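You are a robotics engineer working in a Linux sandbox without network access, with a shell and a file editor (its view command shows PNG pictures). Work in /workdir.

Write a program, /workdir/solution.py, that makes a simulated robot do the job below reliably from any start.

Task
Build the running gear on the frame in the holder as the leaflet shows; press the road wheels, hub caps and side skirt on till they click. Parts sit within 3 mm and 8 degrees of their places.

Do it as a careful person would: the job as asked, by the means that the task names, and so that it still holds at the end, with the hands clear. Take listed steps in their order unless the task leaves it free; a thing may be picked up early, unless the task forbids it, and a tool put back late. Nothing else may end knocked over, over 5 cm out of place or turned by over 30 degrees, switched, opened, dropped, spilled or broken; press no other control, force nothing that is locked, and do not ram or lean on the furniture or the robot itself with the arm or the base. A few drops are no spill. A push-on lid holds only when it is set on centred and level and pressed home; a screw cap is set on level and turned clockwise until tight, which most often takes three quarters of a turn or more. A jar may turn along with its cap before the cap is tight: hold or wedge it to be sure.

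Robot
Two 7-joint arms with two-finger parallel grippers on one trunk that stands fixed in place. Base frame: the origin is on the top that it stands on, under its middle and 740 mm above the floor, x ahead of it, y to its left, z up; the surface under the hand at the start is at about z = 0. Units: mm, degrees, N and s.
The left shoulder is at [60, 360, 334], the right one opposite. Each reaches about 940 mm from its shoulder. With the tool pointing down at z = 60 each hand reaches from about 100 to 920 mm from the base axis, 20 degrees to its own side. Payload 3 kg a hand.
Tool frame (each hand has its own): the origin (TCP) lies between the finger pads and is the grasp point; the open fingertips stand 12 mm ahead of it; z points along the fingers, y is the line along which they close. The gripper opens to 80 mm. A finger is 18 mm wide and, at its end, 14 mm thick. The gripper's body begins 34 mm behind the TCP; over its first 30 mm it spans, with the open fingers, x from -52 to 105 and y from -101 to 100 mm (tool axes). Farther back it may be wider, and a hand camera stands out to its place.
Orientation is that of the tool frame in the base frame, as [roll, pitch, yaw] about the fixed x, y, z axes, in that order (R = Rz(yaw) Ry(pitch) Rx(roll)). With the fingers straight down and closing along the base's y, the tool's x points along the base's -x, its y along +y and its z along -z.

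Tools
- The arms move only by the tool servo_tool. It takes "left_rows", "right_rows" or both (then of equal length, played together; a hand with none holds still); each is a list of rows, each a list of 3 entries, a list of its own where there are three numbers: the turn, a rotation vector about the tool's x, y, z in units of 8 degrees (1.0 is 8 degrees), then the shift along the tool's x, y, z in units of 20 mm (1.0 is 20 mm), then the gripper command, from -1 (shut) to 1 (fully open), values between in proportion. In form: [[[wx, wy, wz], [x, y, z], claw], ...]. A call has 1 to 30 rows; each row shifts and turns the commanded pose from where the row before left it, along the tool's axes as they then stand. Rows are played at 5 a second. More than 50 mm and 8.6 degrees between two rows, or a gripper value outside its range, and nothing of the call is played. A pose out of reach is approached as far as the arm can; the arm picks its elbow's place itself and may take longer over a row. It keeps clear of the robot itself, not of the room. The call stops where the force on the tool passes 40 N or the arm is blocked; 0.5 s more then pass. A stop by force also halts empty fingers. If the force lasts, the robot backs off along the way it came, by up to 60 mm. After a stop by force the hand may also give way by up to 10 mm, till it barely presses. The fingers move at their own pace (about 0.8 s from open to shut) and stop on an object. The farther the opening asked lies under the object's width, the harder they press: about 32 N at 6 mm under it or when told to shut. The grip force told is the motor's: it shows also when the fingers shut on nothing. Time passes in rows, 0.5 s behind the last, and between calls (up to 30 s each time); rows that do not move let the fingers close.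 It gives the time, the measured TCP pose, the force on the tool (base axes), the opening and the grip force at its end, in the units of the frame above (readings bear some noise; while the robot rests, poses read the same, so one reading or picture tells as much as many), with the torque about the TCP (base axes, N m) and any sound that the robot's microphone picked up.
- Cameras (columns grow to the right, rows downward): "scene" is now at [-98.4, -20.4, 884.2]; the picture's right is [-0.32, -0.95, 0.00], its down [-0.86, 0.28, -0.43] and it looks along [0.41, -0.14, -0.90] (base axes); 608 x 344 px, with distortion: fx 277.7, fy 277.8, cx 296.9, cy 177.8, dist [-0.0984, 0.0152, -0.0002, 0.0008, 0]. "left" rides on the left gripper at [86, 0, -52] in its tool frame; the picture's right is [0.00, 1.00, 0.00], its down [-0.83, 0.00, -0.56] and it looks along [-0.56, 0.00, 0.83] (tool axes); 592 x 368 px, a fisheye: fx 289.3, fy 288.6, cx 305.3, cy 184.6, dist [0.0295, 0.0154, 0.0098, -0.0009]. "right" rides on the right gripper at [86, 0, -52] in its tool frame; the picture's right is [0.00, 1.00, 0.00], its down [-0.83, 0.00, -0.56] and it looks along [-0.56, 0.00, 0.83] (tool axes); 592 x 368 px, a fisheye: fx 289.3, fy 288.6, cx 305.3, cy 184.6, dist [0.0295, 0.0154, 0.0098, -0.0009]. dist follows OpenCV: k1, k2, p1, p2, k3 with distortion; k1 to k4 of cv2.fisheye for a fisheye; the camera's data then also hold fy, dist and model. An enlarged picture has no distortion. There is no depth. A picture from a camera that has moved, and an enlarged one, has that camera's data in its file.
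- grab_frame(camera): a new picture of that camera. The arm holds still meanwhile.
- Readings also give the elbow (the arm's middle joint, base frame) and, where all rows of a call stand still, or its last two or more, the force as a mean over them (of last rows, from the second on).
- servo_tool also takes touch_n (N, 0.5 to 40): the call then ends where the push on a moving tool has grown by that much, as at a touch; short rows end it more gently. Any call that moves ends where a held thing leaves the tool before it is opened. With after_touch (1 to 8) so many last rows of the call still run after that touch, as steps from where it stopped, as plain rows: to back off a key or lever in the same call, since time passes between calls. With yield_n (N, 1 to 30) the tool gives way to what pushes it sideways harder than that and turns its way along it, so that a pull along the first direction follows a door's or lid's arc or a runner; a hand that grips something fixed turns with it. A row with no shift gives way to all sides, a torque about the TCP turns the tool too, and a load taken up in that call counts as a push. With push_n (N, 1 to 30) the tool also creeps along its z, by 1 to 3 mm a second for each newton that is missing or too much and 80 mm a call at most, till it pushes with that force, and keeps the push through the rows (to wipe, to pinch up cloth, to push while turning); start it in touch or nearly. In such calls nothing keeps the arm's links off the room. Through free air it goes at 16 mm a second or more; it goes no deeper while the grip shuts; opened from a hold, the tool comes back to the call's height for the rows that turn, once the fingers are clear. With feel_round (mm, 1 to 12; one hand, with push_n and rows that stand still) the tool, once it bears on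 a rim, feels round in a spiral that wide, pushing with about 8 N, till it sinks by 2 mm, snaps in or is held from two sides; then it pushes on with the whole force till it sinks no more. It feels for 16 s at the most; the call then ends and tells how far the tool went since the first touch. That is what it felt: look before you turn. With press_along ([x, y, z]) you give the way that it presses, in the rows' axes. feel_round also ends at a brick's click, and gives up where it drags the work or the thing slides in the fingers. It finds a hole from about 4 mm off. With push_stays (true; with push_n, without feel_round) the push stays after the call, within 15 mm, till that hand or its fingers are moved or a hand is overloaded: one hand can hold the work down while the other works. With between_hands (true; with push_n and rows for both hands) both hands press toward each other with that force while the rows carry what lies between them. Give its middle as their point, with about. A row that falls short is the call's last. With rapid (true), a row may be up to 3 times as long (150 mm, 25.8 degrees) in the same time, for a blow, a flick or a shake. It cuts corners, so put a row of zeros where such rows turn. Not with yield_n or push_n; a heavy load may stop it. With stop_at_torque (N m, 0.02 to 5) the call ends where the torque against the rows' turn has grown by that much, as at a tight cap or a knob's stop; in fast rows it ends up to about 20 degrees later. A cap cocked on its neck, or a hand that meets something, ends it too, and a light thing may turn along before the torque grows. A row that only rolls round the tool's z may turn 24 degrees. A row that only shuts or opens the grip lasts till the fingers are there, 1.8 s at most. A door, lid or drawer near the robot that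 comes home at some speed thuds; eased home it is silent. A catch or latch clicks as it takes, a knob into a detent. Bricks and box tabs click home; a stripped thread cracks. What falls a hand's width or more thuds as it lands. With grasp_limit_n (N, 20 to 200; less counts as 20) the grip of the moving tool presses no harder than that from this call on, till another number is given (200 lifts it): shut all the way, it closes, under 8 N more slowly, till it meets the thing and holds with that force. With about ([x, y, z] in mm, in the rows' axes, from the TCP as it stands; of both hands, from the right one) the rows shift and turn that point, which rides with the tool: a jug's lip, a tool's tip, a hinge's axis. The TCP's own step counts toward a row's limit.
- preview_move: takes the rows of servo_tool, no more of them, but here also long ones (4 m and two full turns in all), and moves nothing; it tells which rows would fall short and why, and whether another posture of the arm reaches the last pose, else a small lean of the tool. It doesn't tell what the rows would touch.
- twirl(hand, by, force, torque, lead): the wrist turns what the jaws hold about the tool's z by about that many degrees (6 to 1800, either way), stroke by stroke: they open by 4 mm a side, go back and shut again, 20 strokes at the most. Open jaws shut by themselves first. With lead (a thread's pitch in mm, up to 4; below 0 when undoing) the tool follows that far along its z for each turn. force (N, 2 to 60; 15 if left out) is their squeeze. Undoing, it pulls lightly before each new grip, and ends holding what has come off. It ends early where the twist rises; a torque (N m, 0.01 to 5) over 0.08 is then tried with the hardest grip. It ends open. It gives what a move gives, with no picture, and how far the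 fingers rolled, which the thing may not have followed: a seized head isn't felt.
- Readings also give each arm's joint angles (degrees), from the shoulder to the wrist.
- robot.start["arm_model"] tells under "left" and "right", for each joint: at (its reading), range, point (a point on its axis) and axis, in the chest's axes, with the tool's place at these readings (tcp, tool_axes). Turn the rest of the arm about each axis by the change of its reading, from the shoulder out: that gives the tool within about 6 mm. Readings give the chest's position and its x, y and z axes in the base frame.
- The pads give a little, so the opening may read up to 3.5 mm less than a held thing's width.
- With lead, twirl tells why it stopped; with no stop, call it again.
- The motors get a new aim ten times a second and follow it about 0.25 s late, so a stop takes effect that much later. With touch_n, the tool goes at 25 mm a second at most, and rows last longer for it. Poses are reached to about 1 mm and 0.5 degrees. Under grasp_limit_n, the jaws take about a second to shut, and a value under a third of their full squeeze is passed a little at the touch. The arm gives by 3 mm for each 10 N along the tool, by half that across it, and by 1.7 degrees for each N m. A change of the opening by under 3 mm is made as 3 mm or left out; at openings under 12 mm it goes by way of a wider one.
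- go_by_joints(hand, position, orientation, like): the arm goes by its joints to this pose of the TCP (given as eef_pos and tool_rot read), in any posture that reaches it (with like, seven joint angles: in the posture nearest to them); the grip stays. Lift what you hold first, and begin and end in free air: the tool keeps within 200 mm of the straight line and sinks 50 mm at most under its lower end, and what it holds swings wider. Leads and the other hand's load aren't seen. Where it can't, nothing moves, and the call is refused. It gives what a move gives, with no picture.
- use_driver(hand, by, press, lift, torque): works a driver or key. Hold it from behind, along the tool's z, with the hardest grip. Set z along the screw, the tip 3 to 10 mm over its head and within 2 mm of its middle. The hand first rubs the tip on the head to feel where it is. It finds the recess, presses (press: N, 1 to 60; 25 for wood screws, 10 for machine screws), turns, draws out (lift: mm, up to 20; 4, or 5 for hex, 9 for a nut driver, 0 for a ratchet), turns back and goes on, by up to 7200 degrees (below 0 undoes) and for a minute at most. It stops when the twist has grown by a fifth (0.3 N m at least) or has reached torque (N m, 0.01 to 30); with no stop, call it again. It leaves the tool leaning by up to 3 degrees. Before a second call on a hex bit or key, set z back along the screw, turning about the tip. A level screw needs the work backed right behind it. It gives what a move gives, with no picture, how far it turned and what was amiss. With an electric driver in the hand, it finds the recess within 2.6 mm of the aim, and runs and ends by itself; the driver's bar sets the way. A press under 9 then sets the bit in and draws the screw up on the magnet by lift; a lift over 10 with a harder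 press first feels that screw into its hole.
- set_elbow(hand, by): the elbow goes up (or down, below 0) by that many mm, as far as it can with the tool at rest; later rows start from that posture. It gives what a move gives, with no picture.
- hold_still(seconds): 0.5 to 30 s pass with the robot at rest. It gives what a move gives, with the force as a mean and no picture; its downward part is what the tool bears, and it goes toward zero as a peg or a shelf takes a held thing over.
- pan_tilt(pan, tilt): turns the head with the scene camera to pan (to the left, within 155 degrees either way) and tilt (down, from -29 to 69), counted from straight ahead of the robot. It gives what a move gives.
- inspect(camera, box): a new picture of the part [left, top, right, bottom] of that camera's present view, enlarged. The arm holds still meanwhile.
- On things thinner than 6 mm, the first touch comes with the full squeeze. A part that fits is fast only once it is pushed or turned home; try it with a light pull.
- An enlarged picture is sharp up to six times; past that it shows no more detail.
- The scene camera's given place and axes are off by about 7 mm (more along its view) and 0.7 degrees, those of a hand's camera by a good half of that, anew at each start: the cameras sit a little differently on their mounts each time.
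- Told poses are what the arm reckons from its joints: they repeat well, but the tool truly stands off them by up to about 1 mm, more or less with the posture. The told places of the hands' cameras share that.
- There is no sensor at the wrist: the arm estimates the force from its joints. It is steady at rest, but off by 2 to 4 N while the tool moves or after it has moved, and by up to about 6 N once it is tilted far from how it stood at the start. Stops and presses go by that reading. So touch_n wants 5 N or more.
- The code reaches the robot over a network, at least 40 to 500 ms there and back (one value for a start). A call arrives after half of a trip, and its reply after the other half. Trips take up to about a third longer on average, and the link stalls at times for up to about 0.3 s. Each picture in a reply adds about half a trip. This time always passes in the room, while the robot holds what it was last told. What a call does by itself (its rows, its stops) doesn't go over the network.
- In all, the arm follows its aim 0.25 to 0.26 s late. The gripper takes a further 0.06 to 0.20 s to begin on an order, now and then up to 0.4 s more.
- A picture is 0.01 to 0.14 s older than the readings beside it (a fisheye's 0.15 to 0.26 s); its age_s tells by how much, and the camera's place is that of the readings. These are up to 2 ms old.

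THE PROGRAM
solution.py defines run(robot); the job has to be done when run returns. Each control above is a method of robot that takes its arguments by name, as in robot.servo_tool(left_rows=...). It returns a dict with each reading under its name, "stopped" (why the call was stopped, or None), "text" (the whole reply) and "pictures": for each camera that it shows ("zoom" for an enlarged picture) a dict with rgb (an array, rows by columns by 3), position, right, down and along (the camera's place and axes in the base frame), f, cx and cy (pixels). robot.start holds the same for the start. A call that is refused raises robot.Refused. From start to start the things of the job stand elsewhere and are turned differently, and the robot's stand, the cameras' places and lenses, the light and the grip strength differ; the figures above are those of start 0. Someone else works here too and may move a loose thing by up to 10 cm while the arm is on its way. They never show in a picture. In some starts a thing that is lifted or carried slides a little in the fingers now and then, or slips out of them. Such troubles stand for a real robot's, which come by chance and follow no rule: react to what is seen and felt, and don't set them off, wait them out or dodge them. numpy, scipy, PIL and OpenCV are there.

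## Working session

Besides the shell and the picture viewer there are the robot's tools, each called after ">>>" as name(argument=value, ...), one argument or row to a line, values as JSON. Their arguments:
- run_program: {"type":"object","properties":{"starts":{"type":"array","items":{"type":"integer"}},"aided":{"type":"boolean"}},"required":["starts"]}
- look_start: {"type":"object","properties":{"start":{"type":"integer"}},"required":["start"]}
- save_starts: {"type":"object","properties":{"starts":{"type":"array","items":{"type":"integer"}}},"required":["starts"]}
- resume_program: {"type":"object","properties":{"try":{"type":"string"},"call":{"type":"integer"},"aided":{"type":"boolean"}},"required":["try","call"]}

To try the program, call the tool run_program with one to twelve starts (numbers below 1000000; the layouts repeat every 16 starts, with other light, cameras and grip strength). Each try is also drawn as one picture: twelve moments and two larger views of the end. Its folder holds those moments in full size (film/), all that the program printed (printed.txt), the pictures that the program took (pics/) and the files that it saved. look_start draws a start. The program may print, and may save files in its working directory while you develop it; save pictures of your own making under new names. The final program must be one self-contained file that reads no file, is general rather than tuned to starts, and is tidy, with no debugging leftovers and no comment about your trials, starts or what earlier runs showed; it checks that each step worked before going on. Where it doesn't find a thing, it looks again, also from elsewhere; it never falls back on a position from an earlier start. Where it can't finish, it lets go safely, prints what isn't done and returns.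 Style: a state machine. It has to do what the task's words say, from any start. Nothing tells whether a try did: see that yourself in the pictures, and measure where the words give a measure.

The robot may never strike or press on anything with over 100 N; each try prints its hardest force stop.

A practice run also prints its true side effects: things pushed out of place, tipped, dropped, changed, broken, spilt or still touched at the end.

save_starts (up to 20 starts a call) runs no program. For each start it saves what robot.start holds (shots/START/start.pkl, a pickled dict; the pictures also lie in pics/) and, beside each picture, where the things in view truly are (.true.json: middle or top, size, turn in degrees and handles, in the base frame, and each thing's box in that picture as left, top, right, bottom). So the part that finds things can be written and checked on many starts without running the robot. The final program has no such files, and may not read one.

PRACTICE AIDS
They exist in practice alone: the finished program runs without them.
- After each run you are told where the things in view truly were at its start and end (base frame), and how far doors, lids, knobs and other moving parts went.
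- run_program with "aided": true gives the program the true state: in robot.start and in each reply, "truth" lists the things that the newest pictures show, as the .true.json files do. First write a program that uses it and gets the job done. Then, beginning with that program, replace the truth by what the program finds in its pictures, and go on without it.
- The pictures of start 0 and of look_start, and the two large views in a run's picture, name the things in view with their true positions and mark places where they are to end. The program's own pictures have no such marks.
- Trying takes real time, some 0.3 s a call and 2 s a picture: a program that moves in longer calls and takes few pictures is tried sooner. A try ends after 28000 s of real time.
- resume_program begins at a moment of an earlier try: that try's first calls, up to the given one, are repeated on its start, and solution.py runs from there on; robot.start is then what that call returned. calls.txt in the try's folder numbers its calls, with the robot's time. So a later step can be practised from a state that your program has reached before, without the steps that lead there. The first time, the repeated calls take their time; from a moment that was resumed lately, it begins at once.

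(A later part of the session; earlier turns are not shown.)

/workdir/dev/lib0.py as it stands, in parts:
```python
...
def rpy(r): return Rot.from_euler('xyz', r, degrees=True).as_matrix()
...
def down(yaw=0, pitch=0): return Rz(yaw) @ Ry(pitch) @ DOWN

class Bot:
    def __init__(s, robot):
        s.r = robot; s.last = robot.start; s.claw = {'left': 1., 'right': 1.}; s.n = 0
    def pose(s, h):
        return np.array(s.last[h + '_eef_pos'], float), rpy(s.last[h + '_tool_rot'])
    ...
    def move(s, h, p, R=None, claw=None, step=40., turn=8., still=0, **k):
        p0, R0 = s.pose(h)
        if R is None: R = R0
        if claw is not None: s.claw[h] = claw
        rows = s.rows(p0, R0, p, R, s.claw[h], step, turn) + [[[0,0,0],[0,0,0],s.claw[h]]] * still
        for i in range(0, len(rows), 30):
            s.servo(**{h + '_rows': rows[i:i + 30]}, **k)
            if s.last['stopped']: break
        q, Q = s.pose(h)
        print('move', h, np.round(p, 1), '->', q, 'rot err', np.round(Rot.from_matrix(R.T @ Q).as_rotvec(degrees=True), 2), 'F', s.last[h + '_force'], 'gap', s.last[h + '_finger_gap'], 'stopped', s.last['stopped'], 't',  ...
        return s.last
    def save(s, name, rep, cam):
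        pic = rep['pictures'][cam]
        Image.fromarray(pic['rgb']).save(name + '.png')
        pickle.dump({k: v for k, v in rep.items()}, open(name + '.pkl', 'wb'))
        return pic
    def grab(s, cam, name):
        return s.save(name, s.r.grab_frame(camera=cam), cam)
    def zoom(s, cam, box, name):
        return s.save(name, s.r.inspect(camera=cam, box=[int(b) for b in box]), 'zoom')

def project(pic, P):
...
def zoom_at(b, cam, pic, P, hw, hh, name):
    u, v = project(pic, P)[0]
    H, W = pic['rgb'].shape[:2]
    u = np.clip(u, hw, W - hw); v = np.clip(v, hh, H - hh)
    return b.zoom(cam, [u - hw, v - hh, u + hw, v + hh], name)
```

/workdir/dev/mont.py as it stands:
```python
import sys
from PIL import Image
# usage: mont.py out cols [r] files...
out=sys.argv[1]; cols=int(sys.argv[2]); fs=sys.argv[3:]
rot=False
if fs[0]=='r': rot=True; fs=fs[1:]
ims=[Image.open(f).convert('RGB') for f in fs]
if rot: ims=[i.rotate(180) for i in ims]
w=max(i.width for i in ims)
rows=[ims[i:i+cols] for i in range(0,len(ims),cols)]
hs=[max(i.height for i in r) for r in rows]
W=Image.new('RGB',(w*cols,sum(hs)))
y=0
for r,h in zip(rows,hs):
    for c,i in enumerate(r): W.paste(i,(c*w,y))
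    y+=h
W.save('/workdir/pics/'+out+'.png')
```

>>> run_program(
  starts=[4],
)

```text
start 4: the program ran to its end; ended at 111 s after 148 calls; force stops 0; side effects: none; picture: runs/005_start4/film.png
truly, at the start (base frame, mm): smooth idler middle [317.0, 344.0, 14.0], turned -70.0 degrees; toothed sprocket middle [482.0, -399.0, 14.0], turned -96.0 degrees; moulded track middle [199.0, -12.0, 10.0], turned 113.0 degrees; big road wheel middle [230.0, 235.0, 14.0], turned -70.0 degrees; big road wheel middle [305.0, 263.0, 14.0], turned -70.0 degrees; big road wheel middle [380.0, 291.0, 14.0], turned -70.0 degrees; big road wheel middle [370.0, -316.0, 14.0], turned -96.0 degrees; big road wheel middle [450.0, -324.0, 14.0], turned -96.0 degrees; big road wheel middle [529.0, -332.0, 14.0], turned -96.0 degrees; hub cap middle [242.0, 316.0, 11.0], turned -70.0 degrees; hub cap middle [402.0, -391.0, 11.0], turned -96.0 degrees; side skirt middle [497.0, 62.0, 6.0], turned -95.0 degrees; leaflet middle [648.0, -10.0, 133.0], turned -90.0 degrees; track side frame middle [380.0, -10.0, 25.0], turned -90.0 degrees; blue kitting tray middle [292.0, 297.0, 7.0], turned -70.0 degrees; blue kitting tray middle [446.0, -360.0, 7.0], turned -96.0 degrees
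truly, at the end (base frame, mm): smooth idler middle [317.0, 344.0, 14.0], turned -70.0 degrees; toothed sprocket middle [482.0, -399.0, 14.0], turned -96.0 degrees; moulded track middle [199.0, -12.0, 10.0], turned 113.0 degrees; big road wheel middle [230.0, 235.0, 14.0], turned -70.0 degrees; big road wheel middle [305.0, 263.0, 14.0], turned -70.0 degrees; big road wheel middle [380.0, 291.0, 14.0], turned -70.0 degrees; big road wheel middle [370.0, -316.0, 14.0], turned -96.0 degrees; big road wheel middle [450.0, -324.0, 14.0], turned -96.0 degrees; big road wheel middle [529.0, -332.0, 14.0], turned -96.0 degrees; hub cap middle [242.0, 316.0, 11.0], turned -70.0 degrees; hub cap middle [402.0, -391.0, 11.0], turned -96.0 degrees; side skirt middle [497.0, 62.0, 6.0], turned -95.0 degrees; blue kitting tray middle [446.0, -360.0, 7.0], turned -96.0 degrees; blue kitting tray middle [292.0, 297.0, 7.0], turned -70.0 degrees; track side frame middle [380.0, -10.0, 25.0], turned -90.0 degrees; leaflet middle [648.0, -10.0, 133.0], turned -90.0 degrees
 and 7.0 degrees; no clear posture reaches the last pose from here; it does with the tool turned by [0.0, 15.0, 0.0] degrees about the base axes)
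PREVIEW left [120, -10, 14] -90 | left hand would fall short: row 2 (row 2: the arm would meet the robot's body; short by 47.0 mm and 0.0 degrees; no clear posture reaches the last pose from here; it does with the tool turned by [0.0, 15.0, 0.0] degrees about the base axes)
PREVIEW left [120, -80, 14] 0 | every row is in reach
PREVIEW left [120, -80, 14] 90 | left hand would fall short: row 1, 2 (row 1: the arm would meet the robot's body; short by 54.0 mm and 11.0 degrees; another posture of the arm reaches the last pose)
PREVIEW left [120, -80, 14] -90 | every row is in reach
PREVIEW left [195, -261, 14] 0 | left hand would fall short: row 2 (row 2: the arm would meet the robot's body; short by 87.0 mm and 0.0 degrees; no clear posture reaches the last pose from here; it does with the tool turned by [-15.0, 0.0, 0.0] degrees about the base axes)
PREVIEW left [195, -261, 14] 90 | left hand would fall short: row 1, 2 (row 1: the arm would meet the robot's body; short by 76.0 mm and 12.0 degrees; no clear posture reaches the last pose from here; it does with the tool turned by [-30.0, 0.0, 0.0] degrees about the base axes)
PREVIEW left [195, -261, 14] -90 | left hand would fall short: row 1, 2 (row 1: the arm would meet the robot's body; short by 7.0 mm and 1.0 degrees; no clear posture reaches the last pose from here; it does with the tool turned by [0.0, 30.0, 0.0] degrees about the base axes)
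PREVIEW left [233, -334, 12] 0 | left hand would fall short: row 1, 2 (row 1: the arm would meet the other arm; short by 48.0 mm and 0.0 degrees; no clear posture reaches the last pose from here; it does with the tool turned by [-21.0, 21.0, 0.0] degrees about the base axes)
PREVIEW left [233, -334, 12] 90 | left hand would fall short: row 1, 2 (row 1: the arm would meet the robot's body; short by 89.0 mm and 13.0 degrees; no clear posture reaches the last pose from here)
PREVIEW left [233, -334, 12] -90 | left hand would fall short: row 1, 2 (row 1: the arm would meet the other arm; short by 42.0 mm and 6.0 degrees; no clear posture reaches the last pose from here)
PREVIEW left [570, 335, 14] 0 | every row is in reach
PREVIEW left [570, 335, 14] 90 | every row is in reach
PREVIEW left [570, 335, 14] -90 | every row is in reach
{'stopped': None, 'text': 'every row is in reach', 'every row is in reach': '', 'pictures': {}}
```

```bash
cd /workdir; cat runs/005_start4/printed.txt | cut -c1-420
```

```text
move right [400 -10 220] -> [399.7  -9.6 219.6] rot err [ 0.1 -0.1  0.1] F [1.4, 0.3, -3.0] gap 80.0 stopped None t 1.9
zero [400.0, -9.6, 220.0] [180.0, 0.0, 179.9] 2.8
zero [400.0, -9.6, 219.9] [180.0, 0.0, 180.0] 3.8
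step x 0.2 [400.0, -9.6, 220.0] [180.0, 0.0, 180.0] 4.7
step x 0.2 [400.0, -9.6, 219.9] [180.0, 0.0, 180.0] 5.6
step x 0.2 [400.0, -9.6, 220.0] [180.0, 0.0, 180.0] 6.6
step x 0.5 [401.2, -9.9, 219.8] [180.0, 0.0, 179.9] 7.5
step x 0.5 [401.1, -9.9, 219.8] [180.0, 0.0, 180.0] 8.4
step x 1 [402.9, -10.3, 219.8] [180.0, 0.0, 179.9] 9.4
step x -1 [401.8, -10.5, 220.1] [180.0, 0.0, 179.9] 10.3
step x -0.5 [401.9, -10.5, 220.1] [180.0, 0.0, 179.9] 11.2
step x -0.3 [400.5, -9.7, 219.9] [180.0, 0.0, 180.0] 12.2
step x -0.3 [400.5, -9.7, 219.9] [180.0, 0.0, 180.0] 13.1
step y 0.2 [400.5, -9.7, 219.9] [180.0, 0.0, 180.0] 14.1
step y 0.2 [400.5, -9.7, 219.9] [180.0, 0.0, 180.0] 15.0
step y 0.2 [400.6, -9.7, 219.9] [180.0, 0.0, 180.0] 15.9
step y 0.5 [400.5, -8.4, 220.1] [180.0, 0.0, 180.0] 16.8
step y 0.5 [400.5, -8.5, 220.1] [180.0, 0.0, 180.0] 17.7
step y 1 [400.3, -7.5, 219.9] [180.0, 0.0, 180.0] 18.7
step y -1 [400.4, -8.6, 219.8] [180.0, 0.0, 179.9] 19.6
step y -0.5 [400.5, -8.6, 219.8] [180.0, 0.0, 180.0] 20.5
step y -0.3 [400.4, -8.6, 219.8] [180.0, 0.0, 180.0] 21.4
step y -0.3 [400.5, -9.7, 219.7] [180.0, 0.0, 179.9] 22.4
step z 5 [400.6, -9.4, 214.4] [-179.9, -0.1, 180.0] 23.3
step z 5 [400.9, -9.5, 210.2] [180.0, 0.0, 180.0] 24.2
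step z -5 [400.4, -9.7, 214.8] [180.0, 0.0, 180.0] 25.1
step z -5 [400.5, -9.8, 220.1] [180.0, 0.0, 179.9] 26.1
move right [400 -10 200] -> [399.8  -9.5 200.1] rot err [-0. -0.  0.] F [0.3, -1.2, -1.8] gap 80.0 stopped None t 27.0
[32.7, 1.4, 13.1, 138.6, -0.5, 40.1, 46.3] [70.0, -250.0]
move right [400 -10 130] -> [399.5 -10.4 129.7] rot err [0.1 0.1 0.1] F [0.3, -1.8, -1.1] gap 80.0 stopped None t 29.3
[32.9, 10.7, 12.4, 139.9, -4.6, 29.8, 49.2] [70.0, -290.0]
move right [400  60 110] -> [399.9  59.8 110.2] rot err [ 0.2  0.1 -0.4] F [1.2, 0.3, -2.1] gap 80.0 stopped None t 31.4
[37.9, 20.2, 12.5, 129.2, -8.3, 31.5, 56.5] [100.0, -300.0]
move right [400 -80 110] -> [399.9 -80.  109.3] rot err [-0.3 -0.2 -0. ] F [-0.8, 0.6, -2.6] gap 80.0 stopped None t 34.0
[27.7, 7.9, 11.1, 149.1, -3.5, 22.9, 42.0] [80.0, -290.0]
move right [400 -80 110] -> [400.  -79.3 109.5] rot err [-0.1 -0.2  0.3] F [-0.1, 0.3, -1.5] gap 80.0 stopped None t 36.9
[33.1, 7.8, 6.1, 148.8, -2.5, 23.4, 86.8] [30.0, -340.0]
move right [380 -60 110] -> [380.5 -60.5 110.6] rot err [ 0.2  0.1 -0.1] F [-0.9, 0.7, -1.1] gap 80.0 stopped None t 40.0
[93.1, 11.2, -46.8, 148.5, 20.0, 25.2, 118.6] [30.0, -340.0]
move right [380  60 110] -> [379.5  60.4 110. ] rot err [ 0.2 -0.2 -0.2] F [-0.7, 0.4, -2.4] gap 80.0 stopped None t 42.6
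[109.1, 32.2, -54.5, 129.0, 42.9, 39.7, 113.3] [10.0, -360.0]
move right [380 -10 170] -> [379.6 -10.  169.8] rot err [-0.1  0.4  0.4] F [-0.6, -0.7, -2.3] gap 80.0 stopped None t 45.0
[132.3, 29.7, -82.8, 139.6, 44.1, 45.2, 106.9] [20.0, -340.0]
move right [400 -10 120] -> [399.9 -10.8 120.7] rot err [ 0.1 -0.  -0.4] F [-0.7, 0.5, -1.5] gap 80.0 stopped None t 50.2
[95.7, 17.9, -47.2, 139.0, 25.6, 31.2, -17.7] [160.0, -210.0]
move right [380  40 110] -> [380.2  40.5 109.6] rot err [-0.   0.2 -0. ] F [-0.2, -0.8, -2.3] gap 80.0 stopped None t 53.2
[88.6, 20.5, -35.3, 134.0, 22.7, 31.2, -54.6] [200.0, -170.0]
move right [380 -80 110] -> [379.3 -80.1 110. ] rot err [ 0.1 -0.1  0.2] F [-0.2, -0.8, -3.2] gap 80.0 stopped None t 55.8
[85.3, 7.9, -41.6, 151.6, 13.4, 23.0, -58.2] [210.0, -150.0]
move right [380 -10 170] -> [380.5  -9.8 169.7] rot err [-0.   0.2  0.3] F [-0.2, 0.7, -3.6] gap 80.0 stopped None t 58.3
[89.0, 4.3, -41.0, 141.8, 4.7, 35.2, -45.5] [200.0, -160.0]
move right [ 380 -250  220] -> [ 381.2 -250.7  218.9] rot err [-0.2  0.3 -0.2] F [-0.7, 0.5, -0.3] gap 80.0 stopped None t 62.4
move right [ 400 -400  220] -> [ 400.1 -399.3  220.4] rot err [ 0.  -0.1  0. ] F [-1.5, -0.2, -2.3] gap 80.0 stopped None t 64.1
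move left [400 -10 200] -> [400.3  -9.2 200.9] rot err [-0. -0.  0.] F [-0.5, 0.3, 0.9] gap 80.0 stopped None t 68.2
[11.5, 4.1, 35.7, 135.9, -3.6, 40.9, 49.9] [290.0, -70.0]
move left [400  60 110] -> [399.6  59.9 109.4] rot err [-0. -0.  0.] F [-0.7, -0.5, -0.5] gap 80.0 stopped None t 70.7
[9.7, 10.8, 29.8, 146.2, -12.7, 24.9, 50.6] [290.0, -70.0]
move left [400 -80 110] -> [399.5 -80.5 110.4] rot err [-0.3  0.  -0. ] F [-0.5, 0.9, -0.1] gap 80.0 stopped None t 73.4
[22.5, 24.9, 29.1, 125.2, -21.3, 34.8, 67.1] [300.0, -100.0]
move left [380 -60 110] -> [380.5 -59.3 110.6] rot err [-0.2 -0.2  0.3] F [0.3, 0.0, 0.6] gap 80.0 stopped None t 77.7
[3.9, 26.9, 46.6, 130.3, -34.8, 35.3, -13.6] [210.0, -150.0]
move left [380  60 110] -> [379.1  58.6 109.4] rot err [ 0.2 -0.2 -0.3] F [-0.5, 0.4, 0.1] gap 80.0 stopped None t 80.9
[-14.9, 14.0, 53.9, 148.1, -25.7, 25.8, -28.0] [210.0, -160.0]
move left [380  40 110] -> [380.3  40.7 109.2] rot err [0.1 0.  0.2] F [-1.2, 0.5, -1.0] gap 80.0 stopped None t 88.4
[94.3, 13.8, -45.9, 145.9, 22.6, 26.1, 118.5] [340.0, -30.0]
move left [380 -80 110] -> [379.6 -80.5 109.2] rot err [ 0.  -0.2  0.2] F [-1.0, 0.0, 0.6] gap 80.0 stopped None t 91.1
[102.6, 30.3, -47.3, 126.4, 36.7, 38.1, 118.9] [360.0, -10.0]
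move left [380 100 200] -> [379.6 100.9 200. ] rot err [ 0.3 -0.1 -0.2] F [-0.4, -0.1, 0.0] gap 80.0 stopped None t 95.4
move left [420 250 200] -> [419.9 249.  200.1] rot err [-0.3  0.2 -0.2] F [-1.8, -0.2, -0.6] gap 80.0 stopped None t 97.7
PREVIEW right [195, -261, 14] 0 | right hand would fall short: row 1, 2 (row 1: the arm would meet the robot's body; short by 173.0 mm and 0.0 degrees; no clear posture reaches the last pose from here; it does with the tool turned by [-15.0, 0.0, 0.0] degrees about the base axes)
PREVIEW right [195, -261, 14] 90 | right hand would fall short: row 1, 2 (row 1: the arm would meet the robot's body; short by 172.0 mm and 58.0 degrees; no clear posture reaches the last pose from here; it does with the tool turned by [-30.0, 0.0, 0.0] degrees about the base axes)
PREVIEW right [195, -261, 14] -90 | right hand would fall short: row 1, 2 (row 1: the arm would meet the robot's body; short by 171.0 mm and 57.0 degrees; no clear posture reaches the last pose from here; it does with the tool turned by [0.0, 30.0, 0.0] degrees about the base axes)
PREVIEW right [233, -334, 12] 0 | right hand would fall short: row 1, 2 (row 1: the arm would meet the robot's body; short by 121.0 mm and 0.0 degrees; no clear posture reaches the last pose from here; it does with the tool turned by [-21.0, 21.0, 0.0] degrees about the base axes)
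PREVIEW right [233, -334, 12] 90 | right hand would fall short: row 1, 2 (row 1: the arm would meet the robot's body; short by 120.0 mm and 51.0 degrees; no clear posture reaches the last pose from here; it does with the tool turned by [0.0, 30.0, 0.0] degrees about the base axes)
PREVIEW right [233, -334, 12] -90 | right hand would fall short: row 1, 2 (row 1: the arm would meet the robot's body; short by 120.0 mm and 51.0 degrees; no clear posture reaches the last pose from here; it does with the tool turned by [0.0, 30.0, 0.0] degrees about the base axes)
PREVIEW right [213, -180, 14] 0 | right hand would fall short: row 1, 2 (row 1: the arm would meet the robot's body; short by 158.0 mm and 0.0 degrees; another posture of the arm reaches the last pose)
PREVIEW right [213, -180, 14] 90 | right hand would fall short: row 1, 2 (row 1: the arm would meet the robot's body; short by 158.0 mm and 46.0 degrees; another posture of the arm reaches the last pose)
PREVIEW right [213, -180, 14] -90 | right hand would fall short: row 1, 2 (row 1: the arm would meet the robot's body; short by 158.0 mm and 46.0 degrees; another posture of the arm reaches the last pose)
PREVIEW right [246, -361, 12] 0 | right hand would fall short: row 1, 2 (row 1: the arm would meet the robot's body; short by 104.0 mm and 0.0 degrees; no clear posture reaches the last pose from here; it does with the tool turned by [-21.0, 21.0, 0.0] degrees about the base axes)
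PREVIEW right [246, -361, 12] 90 | right hand would fall short: row 1, 2 (row 1: the arm would meet the robot's body; short by 104.0 mm and 49.0 degrees; no clear posture reaches the last pose from here; it does with the tool turned by [-21.0, 21.0, 0.0] degrees about the base axes)
PREVIEW right [246, -361, 12] -90 | right hand would fall short: row 1, 2 (row 1: the arm would meet the robot's body; short by 104.0 mm and 49.0 degrees; no clear posture reaches the last pose from here; it does with the tool turned by [0.0, 30.0, 0.0] degrees about the base axes)
PREVIEW right [280, -330, 14] 0 | right hand would fall short: row 1, 2 (row 1: the arm would meet the robot's body; short by 78.0 mm and 0.0 degrees; another posture of the arm reaches the last pose)
PREVIEW right [280, -330, 14] 90 | right hand would fall short: row 1, 2 (row 1: the arm would meet the robot's body; short by 66.0 mm and 35.0 degrees; another posture of the arm reaches the last pose)
PREVIEW right [280, -330, 14] -90 | right hand would fall short: row 1, 2 (row 1: the arm would meet the robot's body; short by 66.0 mm and 35.0 degrees; another posture of the arm reaches the last pose)
PREVIEW right [120, -10, 14] 0 | right hand would fall short: row 1, 2 (row 1: the arm would meet the robot's body; short by 63.0 mm and 0.0 degrees; no clear posture reaches the last pose from here; it does with the tool turned by [0.0, 15.0, 0.0] degrees about the base axes)
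PREVIEW right [120, -10, 14] 90 | right hand would fall short: row 1, 2 (row 1: the arm would meet the robot's body; short by 63.0 mm and 11.0 degrees; no clear posture reaches the last pose from here; it does with the tool turned by [0.0, 15.0, 0.0] degrees about the base axes)
PREVIEW right [120, -10, 14] -90 | right hand would fall short: row 1, 2 (row 1: the arm would meet the robot's body; short by 63.0 mm and 11.0 degrees; no clear posture reaches the last pose from here; it does with the tool turned by [0.0, 15.0, 0.0] degrees about the base axes)
PREVIEW right [120, 80, 14] 0 | right hand would fall short: row 1 (row 1: the arm would meet the robot's body; short by 21.0 mm and 0.0 degrees; another posture of the arm reaches the last pose)
PREVIEW right [120, 80, 14] 90 | right hand would fall short: row 1 (row 1: the arm would meet the robot's body; short by 27.0 mm and 4.0 degrees; another posture of the arm reaches the last pose)
PREVIEW right [120, 80, 14] -90 | right hand would fall short: row 1, 2 (row 1: the arm would meet the robot's body; short by 65.0 mm and 11.0 degrees; another posture of the arm reaches the last pose)
PREVIEW right [195, 261, 14] 0 | right hand would fall short: row 2 (row 2: the arm would meet the robot's body; short by 89.0 mm and 0.0 degrees; no clear posture reaches the last pose from here; it does with the tool turned by [11.0, 11.0, 0.0] degrees about the base axes)
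PREVIEW right [195, 261, 14] 90 | right hand would fall short: row 1, 2 (row 1: the arm would meet the robot's body; short by 9.0 mm and 1.0 degrees; no clear posture reaches the last pose from here; it does with the tool turned by [21.0, 21.0, 0.0] degrees about the base axes)
PREVIEW right [195, 261, 14] -90 | right hand would fall short: row 1, 2 (row 1: the arm would meet the robot's body; short by 89.0 mm and 11.0 degrees; no clear posture reaches the last pose from here; it does with the tool turned by [21.0, 21.0, 0.0] degrees about the base axes)
PREVIEW right [233, 334, 12] 0 | right hand would fall short: row 1, 2 (row 1: the arm would meet the other arm; short by 168.0 mm and 0.0 degrees; no clear posture reaches the last pose from here)
PREVIEW right [233, 334, 12] 90 | right hand would fall short: row 1, 2 (row 1: the arm would meet the other arm; short by 168.0 mm and 20.0 degrees; no clear posture reaches the last pose from here)
PREVIEW right [233, 334, 12] -90 | right hand would fall short: row 1, 2 (row 1: the arm would meet the other arm; short by 166.0 mm and 20.0 degrees; no clear posture reaches the last pose from here)
PREVIEW right [570, -335, 14] 0 | every row is in reach
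PREVIEW right [570, -335, 14] 90 | every row is in reach
PREVIEW right [570, -335, 14] -90 | every row is in reach
PREVIEW left [195, 261, 14] 0 | left hand would fall short: row 1, 2 (row 1: joint 4 at its end (1 is at the shoulder); short by 107.0 mm and 0.0 degrees; no clear posture reaches the last pose from here; it does with the tool turned by [15.0, 0.0, 0.0] degrees about the base axes)
PREVIEW left [195, 261, 14] 90 | left hand would fall short: row 1, 2 (row 1: joint 2, 4 at its end (1 is at the shoulder); short by 105.0 mm and 38.0 degrees; no clear posture reaches the last pose from here; it does with the tool turned by [0.0, 30.0, 0.0] degrees about the base axes)
PREVIEW left [195, 261, 14] -90 | left hand would fall short: row 1, 2 (row 1: joint 4 at its end (1 is at the shoulder); short by 107.0 mm and 40.0 degrees; no clear posture reaches the last pose from here; it does with the tool turned by [0.0, 30.0, 0.0] degrees about the base axes)
PREVIEW left [233, 334, 12] 0 | left hand would fall short: row 1, 2 (row 1: the arm would meet the robot's body; short by 110.0 mm and 0.0 degrees; no clear posture reaches the last pose from here; it does with the tool turned by [0.0, 30.0, 0.0] degrees about the base axes)
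PREVIEW left [233, 334, 12] 90 | left hand would fall short: row 1, 2 (row 1: the arm would meet the robot's body; short by 94.0 mm and 38.0 degrees; no clear posture reaches the last pose from here; it does with the tool turned by [0.0, 30.0, 0.0] degrees about the base axes)
PREVIEW left [233, 334, 12] -90 | left hand would fall short: row 1, 2 (row 1: the arm would meet the robot's body; short by 95.0 mm and 38.0 degrees; no clear posture reaches the last pose from here; it does with the tool turned by [0.0, 30.0, 0.0] degrees about the base axes)
PREVIEW left [213, 180, 14] 0 | left hand would fall short: row 1, 2 (row 1: joint 4 at its end (1 is at the shoulder); short by 54.0 mm and 0.0 degrees; another posture of the arm reaches the last pose)
PREVIEW left [213, 180, 14] 90 | left hand would fall short: row 1, 2 (row 1: joint 4 at its end (1 is at the shoulder); short by 50.0 mm and 19.0 degrees; another posture of the arm reaches the last pose)
PREVIEW left [213, 180, 14] -90 | left hand would fall short: row 1, 2 (row 1: joint 4 at its end (1 is at the shoulder); short by 50.0 mm and 19.0 degrees; another posture of the arm reaches the last pose)
PREVIEW left [246, 361, 12] 0 | left hand would fall short: row 1, 2 (row 1: the arm would meet the robot's body; short by 107.0 mm and 0.0 degrees; no clear posture reaches the last pose from here; it does with the tool turned by [-21.0, 21.0, 0.0] degrees about the base axes)
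PREVIEW left [246, 361, 12] 90 | left hand would fall short: row 1, 2 (row 1: the arm would meet the robot's body; short by 93.0 mm and 37.0 degrees; no clear posture reaches the last pose from here; it does with the tool turned by [-21.0, 21.0, 0.0] degrees about the base axes)
PREVIEW left [246, 361, 12] -90 | left hand would fall short: row 1, 2 (row 1: the arm would meet the robot's body; short by 93.0 mm and 37.0 degrees; no clear posture reaches the last pose from here; it does with the tool turned by [0.0, 30.0, 0.0] degrees about the base axes)
PREVIEW left [280, 330, 14] 0 | left hand would fall short: row 1, 2 (row 1: joint 4 at its end (1 is at the shoulder); short by 46.0 mm and 0.0 degrees; another posture of the arm reaches the last pose)
PREVIEW left [280, 330, 14] 90 | left hand would fall short: row 1, 2 (row 1: the arm would meet the robot's body; short by 45.0 mm and 22.0 degrees; another posture of the arm reaches the last pose)
PREVIEW left [280, 330, 14] -90 | left hand would fall short: row 1, 2 (row 1: the arm would meet the robot's body; short by 46.0 mm and 22.0 degrees; another posture of the arm reaches the last pose)
PREVIEW left [120, -10, 14] 0 | left hand would fall short: row 2 (row 2: the arm would meet the robot's body; short by 65.0 mm and 0.0 degrees; no clear posture reaches the last pose from here; it does with the tool turned by [0.0, 15.0, 0.0] degrees about the base axes)
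PREVIEW left [120, -10, 14] 90 | left hand would fall short: row 1, 2 (row 1: the arm would meet the robot's body; short by 32.0 mm and 7.0 degrees; no clear posture reaches the last pose from here; it does with the tool turned by [0.0, 15.0, 0.0] degrees about the base axes)
PREVIEW left [120, -10, 14] -90 | left hand would fall short: row 2 (row 2: the arm would meet the robot's body; short by 47.0 mm and 0.0 degrees; no clear posture reaches the last pose from here; it does with the tool turned by [0.0, 15.0, 0.0] degrees about the base axes)
PREVIEW left [120, -80, 14] 0 | every row is in reach
PREVIEW left [120, -80, 14] 90 | left hand would fall short: row 1, 2 (row 1: the arm would meet the robot's body; short by 54.0 mm and 11.0 degrees; another posture of the arm reaches the last pose)
PREVIEW left [120, -80, 14] -90 | every row is in reach
PREVIEW left [195, -261, 14] 0 | left hand would fall short: row 2 (row 2: the arm would meet the robot's body; short by 87.0 mm and 0.0 degrees; no clear posture reaches the last pose from here; it does with the tool turned by [-15.0, 0.0, 0.0] degrees about the base axes)
PREVIEW left [195, -261, 14] 90 | left hand would fall short: row 1, 2 (row 1: the arm would meet the robot's body; short by 76.0 mm and 12.0 degrees; no clear posture reaches the last pose from here; it does with the tool turned by [-30.0, 0.0, 0.0] degrees about the base axes)
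PREVIEW left [195, -261, 14] -90 | left hand would fall short: row 1, 2 (row 1: the arm would meet the robot's body; short by 7.0 mm and 1.0 degrees; no clear posture reaches the last pose from here; it does with the tool turned by [0.0, 30.0, 0.0] degrees about the base axes)
PREVIEW left [233, -334, 12] 0 | left hand would fall short: row 1, 2 (row 1: the arm would meet the other arm; short by 48.0 mm and 0.0 degrees; no clear posture reaches the last pose from here; it does with the tool turned by [-21.0, 21.0, 0.0] degrees about the base axes)
PREVIEW left [233, -334, 12] 90 | left hand would fall short: row 1, 2 (row 1: the arm would meet the robot's body; short by 89.0 mm and 13.0 degrees; no clear posture reaches the last pose from here)
PREVIEW left [233, -334, 12] -90 | left hand would fall short: row 1, 2 (row 1: the arm would meet the other arm; short by 42.0 mm and 6.0 degrees; no clear posture reaches the last pose from here)
PREVIEW left [570, 335, 14] 0 | every row is in reach
PREVIEW left [570, 335, 14] 90 | every row is in reach
PREVIEW left [570, 335, 14] -90 | every row is in reach
{'stopped': None, 'text': 'every row is in reach', 'every row is in reach': '', 'pictures': {}}
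```

```bash
cd /workdir/runs/005_start4; python3 ../../dev/mont.py a 3 z1.png z5.png z9.png z13.png z16.png v9.png
```

```text
(no output)
```

View /workdir/pics/a.png

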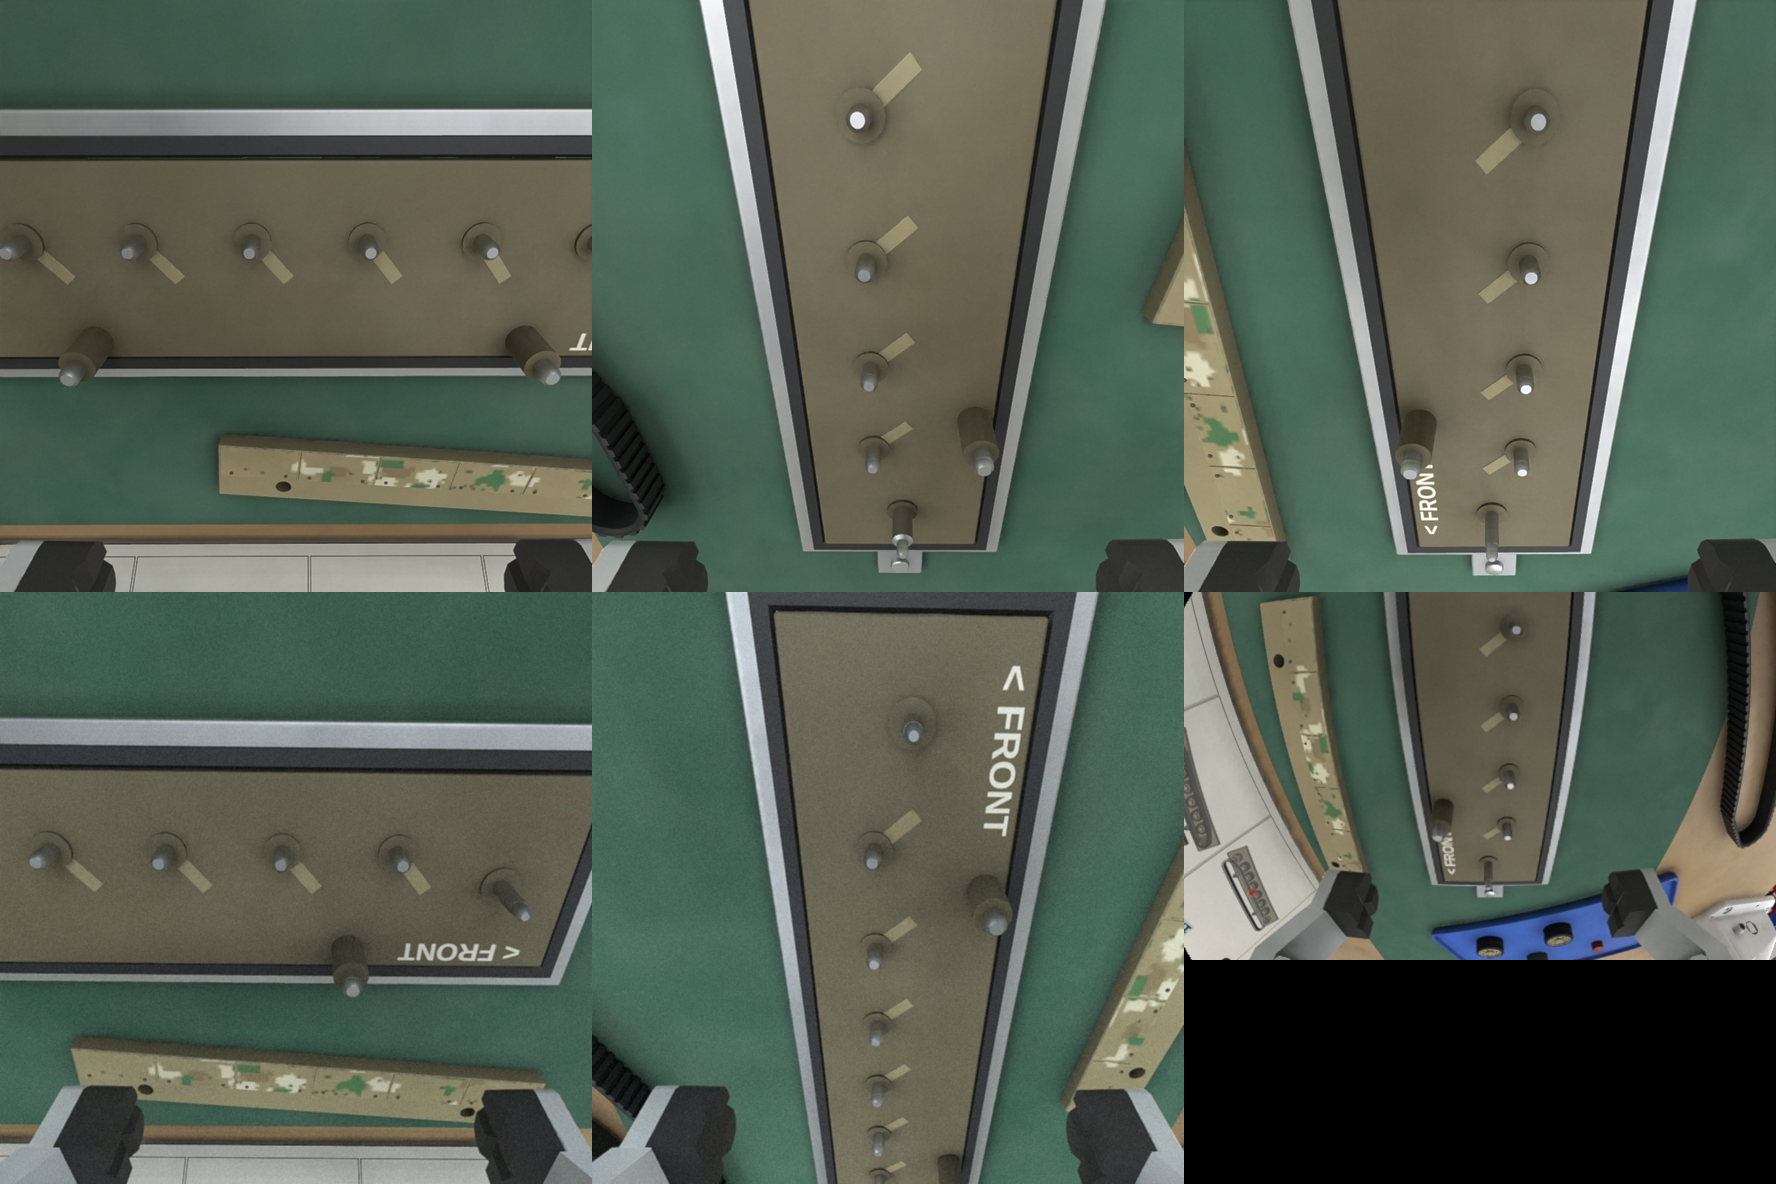

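```bash
cd /workdir; cat > dev/ba.py <<'EOF'
import sys; sys.path.insert(0,'/workdir/dev')
from lib0 import *
from scipy.optimize import least_squares
np.set_printoptions(suppress=True,linewidth=150)
D='/workdir/runs/005_start4/'
T={'id':[378,130,42],'pL':[407,75,46],'pR':[407,-95,46],'sp':[378,-150,42]}
for i in range(6): T[f'w{i+1}']=[366,90-40*i,31]
names=list(T); X0=np.array([T[n] for n in names],float)
reps=[pickle.load(open(D+f'z{k}.pkl','rb')) for k in range(19)]
hands=['right']*12+['left']*7
def corr(rep,h,c,extra=None):
    pic=dict(rep['pictures']['zoom'])
    R=rpy(rep[h+'_tool_rot'])
    dR=R@Rot.from_rotvec(c[3:],degrees=True).as_matrix()@R.T
    pic['position']=pic['position']+R@c[:3]
    if extra is not None:
        pic['position']=pic['position']+extra[:3]; dR=Rot.from_rotvec(extra[3:],degrees=True).as_matrix()@dR
    for a in('right','down','along'): pic[a]=dR@pic[a]
    return pic
def tip(pic,P,rng):
    s=0.1;n=int((rng+4)/s)
    g=np.arange(-n,n+1)*s
    X,Y=np.meshgrid(g,g)
    W=np.stack([X+P[0],Y+P[1],X*0+P[2]],-1).reshape(-1,3)
    uv=project(pic,W).reshape(2*n+1,2*n+1,2).astype(np.float32)
    c=project(pic,P)[0]
    if c.min()<8 or c.max()>584: return None
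    im=cv2.remap(pic['rgb'][...,2].astype(np.float32),uv[...,0],uv[...,1],cv2.INTER_LINEAR,borderMode=cv2.BORDER_REPLICATE)
    k=np.arange(-28,29)*s; r=np.hypot(*np.meshgrid(k,k))
    a=(r<1.6)*1.;b=((r>1.8)&(r<2.5))*1.
    sc=cv2.filter2D(im,-1,a/a.sum()-b/b.sum())
    sc[np.hypot(X,Y)>rng]=-999
    i,j=np.unravel_index(sc.argmax(),sc.shape)
    return uv[i,j],sc[i,j]
X=X0.copy(); C={'left':np.zeros(6),'right':np.zeros(6)}; E=np.zeros((19,6))
for it,rng in enumerate([8,5,3,2]):
    obs=[]
    for k,(rep,h) in enumerate(zip(reps,hands)):
        pic=corr(rep,h,C[h],E[k])
        for i,P in enumerate(X):
            d=P-pic['position']
            if -d[2]/np.linalg.norm(d)<0.68: continue
            t=tip(pic,P,rng)
            if t is not None and t[1]>15: obs.append((k,i,t[0]))
    def f(v):
        X=v[:30].reshape(10,3);C={'left':v[30:36],'right':v[36:42]};E=v[42:].reshape(19,6)
        pics=[corr(reps[k],hands[k],C[hands[k]],E[k]) for k in range(19)]
        r=[(project(pics[k],X[i])[0]-uv)/0.4 for k,i,uv in obs]
        return np.concatenate(r+[(E/np.array([.4,.4,.4,.08,.08,.08])).ravel(),v[30:42]/np.array([3,3,3,.4,.4,.4]*2)])
    r=least_squares(f,np.concatenate([X.ravel(),C['left'],C['right'],E.ravel()]),loss='soft_l1',max_nfev=25)
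    v=r.x;X=v[:30].reshape(10,3);C={'left':v[30:36],'right':v[36:42]};E=v[42:].reshape(19,6)
    print(len(obs),np.median(np.abs(r.fun[:2*len(obs)]))*.4)
for n,P in zip(names,X): print(n,(P-[380,-10,0]).round(2))
print(C);print(E.round(2))
pickle.dump((X,C,E),open('/workdir/dev/ba.pkl','wb'))
for k in (0,5,12):
    h=hands[k];rep=reps[k];R=rpy(rep[h+'_tool_rot']);pic=rep['pictures']['zoom']
    print(R.T@(pic['position']-rep[h+'_eef_pos']),R.T@pic['along'],R.T@pic['right'])
EOF
time python3 dev/ba.py
```

```text
Traceback (most recent call last):
  File "/workdir/dev/ba.py", line 39, in <module>
    pic=corr(rep,h,C[h],E[k])
  File "/workdir/dev/ba.py", line 13, in corr
    R=rpy(rep[h+'_tool_rot'])
          ~~~^^^^^^^^^^^^^^^
KeyError: 'right_tool_rot'

real	0m1.267s
user	0m0.900s
sys	0m0.220s
```

```bash
cd /workdir; python3 -c "
import pickle,sys,numpy as np
sys.path.insert(0,'dev')
from lib0 import *
np.set_printoptions(suppress=True,linewidth=150,precision=4)
for f in ['v0','z0']:
    d=pickle.load(open(f'runs/005_start4/{f}.pkl','rb')); print({k:v for k,v in d.items() if k!='pictures'})
for s in range(6):
  d=pickle.load(open(f'shots/{s}/start.pkl','rb'))
  for h in ('left','right'):
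    R=rpy(d[h+'_tool_rot']);pic=d['pictures'][h]
    print(s,h,R.T@(pic['position']-d[h+'_eef_pos']),R.T@pic['along'],R.T@pic['right'],pic['f'],pic['cx'],pic['cy'],pic['dist'])
"
```

```text
{'stopped': None, 'text': 'taken', 'taken': ''}
{'stopped': None, 'text': '1.57 times; it has an f, cx and cy of its own', '1.57 times; it has an f, cx and cy of its own': ''}
0 left [ 86.6   0.1 -51.6] [-0.5604 -0.0012  0.8282] [-0.0006  1.      0.0011] 289.3 305.3 184.6 [ 0.0295  0.0154  0.0098 -0.0009]
0 right [ 85.8  -1.  -52.6] [-0.5607 -0.0007  0.828 ] [-0.0003  1.      0.0006] 289.3 305.3 184.6 [ 0.0295  0.0154  0.0098 -0.0009]
1 left [ 86.2  -0.2 -51.5] [-0.563  -0.0007  0.8264] [0.     1.     0.0009] 289.3 305.3 184.6 [ 0.0295  0.0154  0.0098 -0.0009]
1 right [ 87.5  -0.5 -52.5] [-0.5632 -0.0006  0.8263] [-0.0001  1.      0.0007] 289.3 305.3 184.6 [ 0.0295  0.0154  0.0098 -0.0009]
2 left [ 86.4  -0.1 -51.5] [-0.5628  0.0003  0.8266] [ 0.      1.     -0.0005] 289.3 305.3 184.6 [ 0.0295  0.0154  0.0098 -0.0009]
2 right [ 87.4935  -0.7475 -52.6474] [-0.5619  0.0009  0.8271] [ 0.0005  1.     -0.0007] 289.3 305.3 184.6 [ 0.0295  0.0154  0.0098 -0.0009]
3 left [ 86.4999  -0.151  -51.8   ] [-0.5615 -0.0008  0.8275] [0.0001 1.     0.0011] 289.3 305.3 184.6 [ 0.0295  0.0154  0.0098 -0.0009]
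3 right [ 86.1   1.1 -52.3] [-0.5623 -0.0002  0.8269] [0.0007 1.     0.0008] 289.3 305.3 184.6 [ 0.0295  0.0154  0.0098 -0.0009]
4 left [ 86.6  -0.  -51.8] [-0.5624  0.001   0.8268] [ 0.0009  1.     -0.0006] 289.3 305.3 184.6 [ 0.0295  0.0154  0.0098 -0.0009]
4 right [ 86.2018   0.9496 -52.5   ] [-0.5627  0.001   0.8267] [ 0.0014  1.     -0.0002] 289.3 305.3 184.6 [ 0.0295  0.0154  0.0098 -0.0009]
5 left [ 86.6002   0.1391 -51.6998] [-0.5637  0.0014  0.826 ] [ 0.0022  1.     -0.0004] 289.3 305.3 184.6 [ 0.0295  0.0154  0.0098 -0.0009]
5 right [ 85.8  -0.9 -52.5] [-0.563   0.0022  0.8264] [ 0.0017  1.     -0.0016] 289.3 305.3 184.6 [ 0.0295  0.0154  0.0098 -0.0009]
```

```bash
cd /workdir; cat > /tmp/a.py <<'EOF'
import pickle,sys,numpy as np,re
sys.path.insert(0,'/workdir/dev')
from lib0 import *
np.set_printoptions(suppress=True,linewidth=150,precision=3)
views=[(400,-10,200,0,0),(400,-10,130,0,0),(400,60,110,0,0),(400,-80,110,0,0),(400,-80,110,-45,0),(380,-60,110,-90,0),(380,60,110,-90,0),(380,-10,170,-90,0),(400,-10,120,45,0),(380,40,110,90,0),(380,-80,110,90,0),(380,-10,170,90,0),(400,-10,200,0,0),(400,60,110,0,0),(400,-80,110,0,0),(380,-60,110,-90,0),(380,60,110,-90,0),(380,40,110,90,0),(380,-80,110,90,0)]
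L=open('/workdir/runs/005_start4/printed.txt').read().split('\n')
mv=[L[i] for i in range(len(L)-1) if L[i].startswith('move') and L[i+1].startswith('[')]
out=[]
for k,(l,v) in enumerate(zip(mv,views)):
    g=re.findall(r'\[([^\]]*)\]',l); p=np.array(g[1].split(),float); e=np.array(g[2].split(),float)
    R=down(v[3])@Rot.from_rotvec(e,degrees=True).as_matrix()
    pic=pickle.load(open(f'/workdir/runs/005_start4/z{k}.pkl','rb'))['pictures']['zoom']
    print(k,R.T@(pic['position']-p),R.T@pic['along'],R.T@pic['right'])
    out.append((p,R))
pickle.dump(out,open('/workdir/dev/poses5.pkl','wb'))
EOF
python3 /tmp/a.py
sed -i "s/    R=rpy(rep\[h+'_tool_rot'\])$/    R=rep['R']/; s/^hands=/for rep,(p,R) in zip(reps,pickle.load(open('\/workdir\/dev\/poses5.pkl','rb'))): rep['R']=R;rep['p']=p\nhands=/; /^for k in (0,5,12)/,\$d" dev/ba.py; time python3 dev/ba.py
```

```text
0 [ 86.1   0.7 -52.4] [-0.563  0.     0.827] [ 0.  1. -0.]
1 [ 86.393   0.758 -52.451] [-0.564  0.003  0.825] [ 0.002  1.    -0.002]
2 [ 86.386   1.119 -52.552] [-0.564  0.004  0.825] [ 0.001  1.    -0.005]
3 [ 86.218   1.774 -52.393] [-0.562 -0.003  0.827] [-0.     1.     0.003]
4 [ 86.937   0.626 -52.602] [-0.562  0.003  0.827] [ 0.004  1.    -0.001]
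5 [ 87.293  -0.73  -52.245] [-0.564  0.003  0.826] [ 0.003  1.    -0.001]
6 [ 86.716  -0.181 -53.002] [-0.56   0.002  0.829] [ 0.002  1.    -0.001]
7 [ 87.567  -0.019 -52.09 ] [-0.565  0.002  0.825] [ 0.002  1.    -0.001]
8 [ 85.837   1.074 -52.401] [-0.563 -0.002  0.826] [-0.004  1.     0.   ]
9 [ 85.682   0.2   -52.101] [-0.564 -0.002  0.826] [-0.003  1.     0.001]
10 [ 85.008  -0.189 -52.748] [-0.559  0.001  0.829] [ 0.     1.    -0.001]
11 [ 85.582  -0.448 -52.202] [-0.564  0.     0.826] [0.002 1.    0.001]
12 [ 87.1  -0.2 -50.9] [-0.563  0.001  0.827] [ 0.     1.    -0.001]
13 [ 86.4  -0.2 -51.8] [-0.563  0.001  0.827] [ 0.001  1.    -0.001]
14 [ 86.5     0.769 -51.297] [-0.563 -0.003  0.827] [0.001 1.    0.004]
15 [ 86.421  -0.074 -51.502] [-0.562  0.002  0.827] [ 0.004  1.    -0.   ]
16 [ 86.523  -0.025 -51.202] [-0.563  0.002  0.827] [ 0.002  1.    -0.001]
17 [ 86.402   0.308 -51.801] [-0.563  0.     0.826] [0. 1. 0.]
18 [ 85.819   0.    -52.2  ] [-0.56  -0.001  0.828] [0.001 1.    0.002]
106 0.18884223852299442
109 0.12086958332194797
109 0.119768147688319
109 0.10818809244823058
id [  1.01 139.62  39.8 ]
pL [29.18 85.34 44.5 ]
pR [ 29.38 -84.34  44.52]
sp [   1.27 -138.34   39.4 ]
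w1 [-10.91 100.51  28.7 ]
w2 [-10.84  60.61  28.64]
w3 [-10.82  20.62  28.74]
w4 [-10.81 -19.32  28.71]
w5 [-10.8  -59.28  28.71]
w6 [-10.78 -99.33  28.82]
{'left': array([ 0.84694614, -0.59214524, -8.66804229,  0.14427722, -0.15670089, -0.56367836]), 'right': array([-5.35309288, -0.57935147,  7.50966496, -0.16329263,  0.23658247,  0.0405941 ])}
[[-0.01 -0.12 -0.05 -0.03  0.02 -0.  ]
 [ 0.19 -0.15 -0.16 -0.02  0.01 -0.01]
 [ 0.17 -0.21  0.01  0.01 -0.01 -0.04]
 [-0.06 -0.15  0.2  -0.02 -0.01  0.01]
 [-0.1  -0.18  0.18 -0.02 -0.01 -0.03]
 [ 0.31 -0.07  0.1  -0.01 -0.03 -0.  ]
 [ 0.02 -0.38 -0.31  0.    0.    0.01]
 [ 0.04 -0.16  0.37 -0.   -0.   -0.03]
 [-0.14 -0.34  0.16 -0.02 -0.   -0.01]
 [-0.06 -0.29  0.01 -0.02  0.    0.05]
 [-0.16 -0.2  -0.21  0.    0.04  0.03]
 [-0.61 -0.06 -0.48 -0.    0.01  0.05]
 [ 0.08  0.29  0.18  0.03 -0.01 -0.01]
 [ 0.    0.28  0.09  0.   -0.01  0.01]
 [-0.05  0.25  0.33  0.02 -0.   -0.  ]
 [-0.12  0.57  0.06  0.02  0.01 -0.02]
 [-0.14  0.66 -0.09  0.01  0.01  0.04]
 [ 0.22  0.45 -0.29  0.   -0.04  0.02]
 [ 0.32  0.58 -0.21  0.02 -0.01 -0.02]]
real	0m26.700s
user	0m30.533s
sys	0m0.619s
```

```bash
cd /workdir && python3 - <<'EOF'
s=open('dev/lib0.py').read()
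s=s.replace("""s.claw = {'left': 1., 'right': 1.}; s.n = 0""","""s.claw = {'left': 1., 'right': 1.}; s.n = 0
        s.cmd = {h: s.pose(h) for h in ('left', 'right')}""")
s=s.replace("""        p0, R0 = s.pose(h)
        if R is None""","""        p0, R0 = s.cmd[h]
        if R is None""")
s=s.replace("""        q, Q = s.pose(h)
""","""        q, Q = s.pose(h)
        s.cmd[h] = (np.array(p, float), R)
        if s.last['stopped'] or np.linalg.norm(q - p) > 6 or k.get('push_n'): s.cmd[h] = (q, Q)
        extra = [l for l in s.last['text'].split('\\n') if not l.startswith(('left_', 'right_', 'time', 'chest', 'head', 'right joints', 'left joints'))]
        if extra: print('   TEXT', extra)
""")
open('dev/lib0.py','w').write(s)
EOF
cat > dev/e3.py <<'EOF'
def gap(g): return g / 40 - 1
def truth(robot, name):
    return [(t['centre'], t['yaw'], t['tilt']) for t in robot.grab_frame(camera='scene')['truth'] if name in t['name']]
def run(robot):
    b = Bot(robot)
    b.move('right', [450, -324, 150], down(90), gap(50))
    b.move('right', [450, -324, 50], down(90))
    b.zoom('right', [205, 150, 405, 350], 'pre')
    b.move('right', [450, -324, 20], down(90), step=10)
    b.move('right', [450, -324, 20], claw=-1)
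    print(b.last['right_grasp_force'])
    b.zoom('right', [225, 208, 385, 368], 'held0')
    b.move('right', [450, -324, 100])
    b.zoom('right', [225, 208, 385, 368], 'held1')
    b.move('right', [380, -100, 220], down(90))
    b.move('left', [380, 140, 180], down(-90, -56))
    b.grab('left', 'side0'); b.zoom('left', [190, 40, 420, 270], 'side0z')
    b.move('right', [380, -100, 220], down(0))
    b.grab('left', 'side1'); b.zoom('left', [190, 40, 420, 270], 'side1z')
    b.move('right', [380, -80, 240], down(90, -45))
    pic = b.grab('left', 'side2'); zoom_at(b, 'left', pic, [380, -80, 240], 45, 45, 'under')
    b.move('left', [400, 330, 230], down(-90, 0))
    b.move('right', [369, -30, 100], down(90))
    b.move('right', [369, -30, 50], down(90))
    b.zoom('right', [205, 150, 405, 350], 'hover')
    b.move('right', [369, -30, 44], down(90))
    for z in range(42, 20, -2):
        b.move('right', [369, -30, z], down(90), still=2)
        if b.last['stopped'] or abs(b.last['right_force'][2]) > 32: break
    b.zoom('right', [205, 168, 405, 368], 'seated')
    p = b.cmd['right'][0]
    b.move('right', p, claw=gap(40))
    b.move('right', [369, -30, 80])
    b.zoom('right', [205, 100, 405, 300], 'after')
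    print(truth(robot, 'wheel'))
EOF
cat dev/lib0.py dev/e3.py > solution.py
```

```text
(no output)
```

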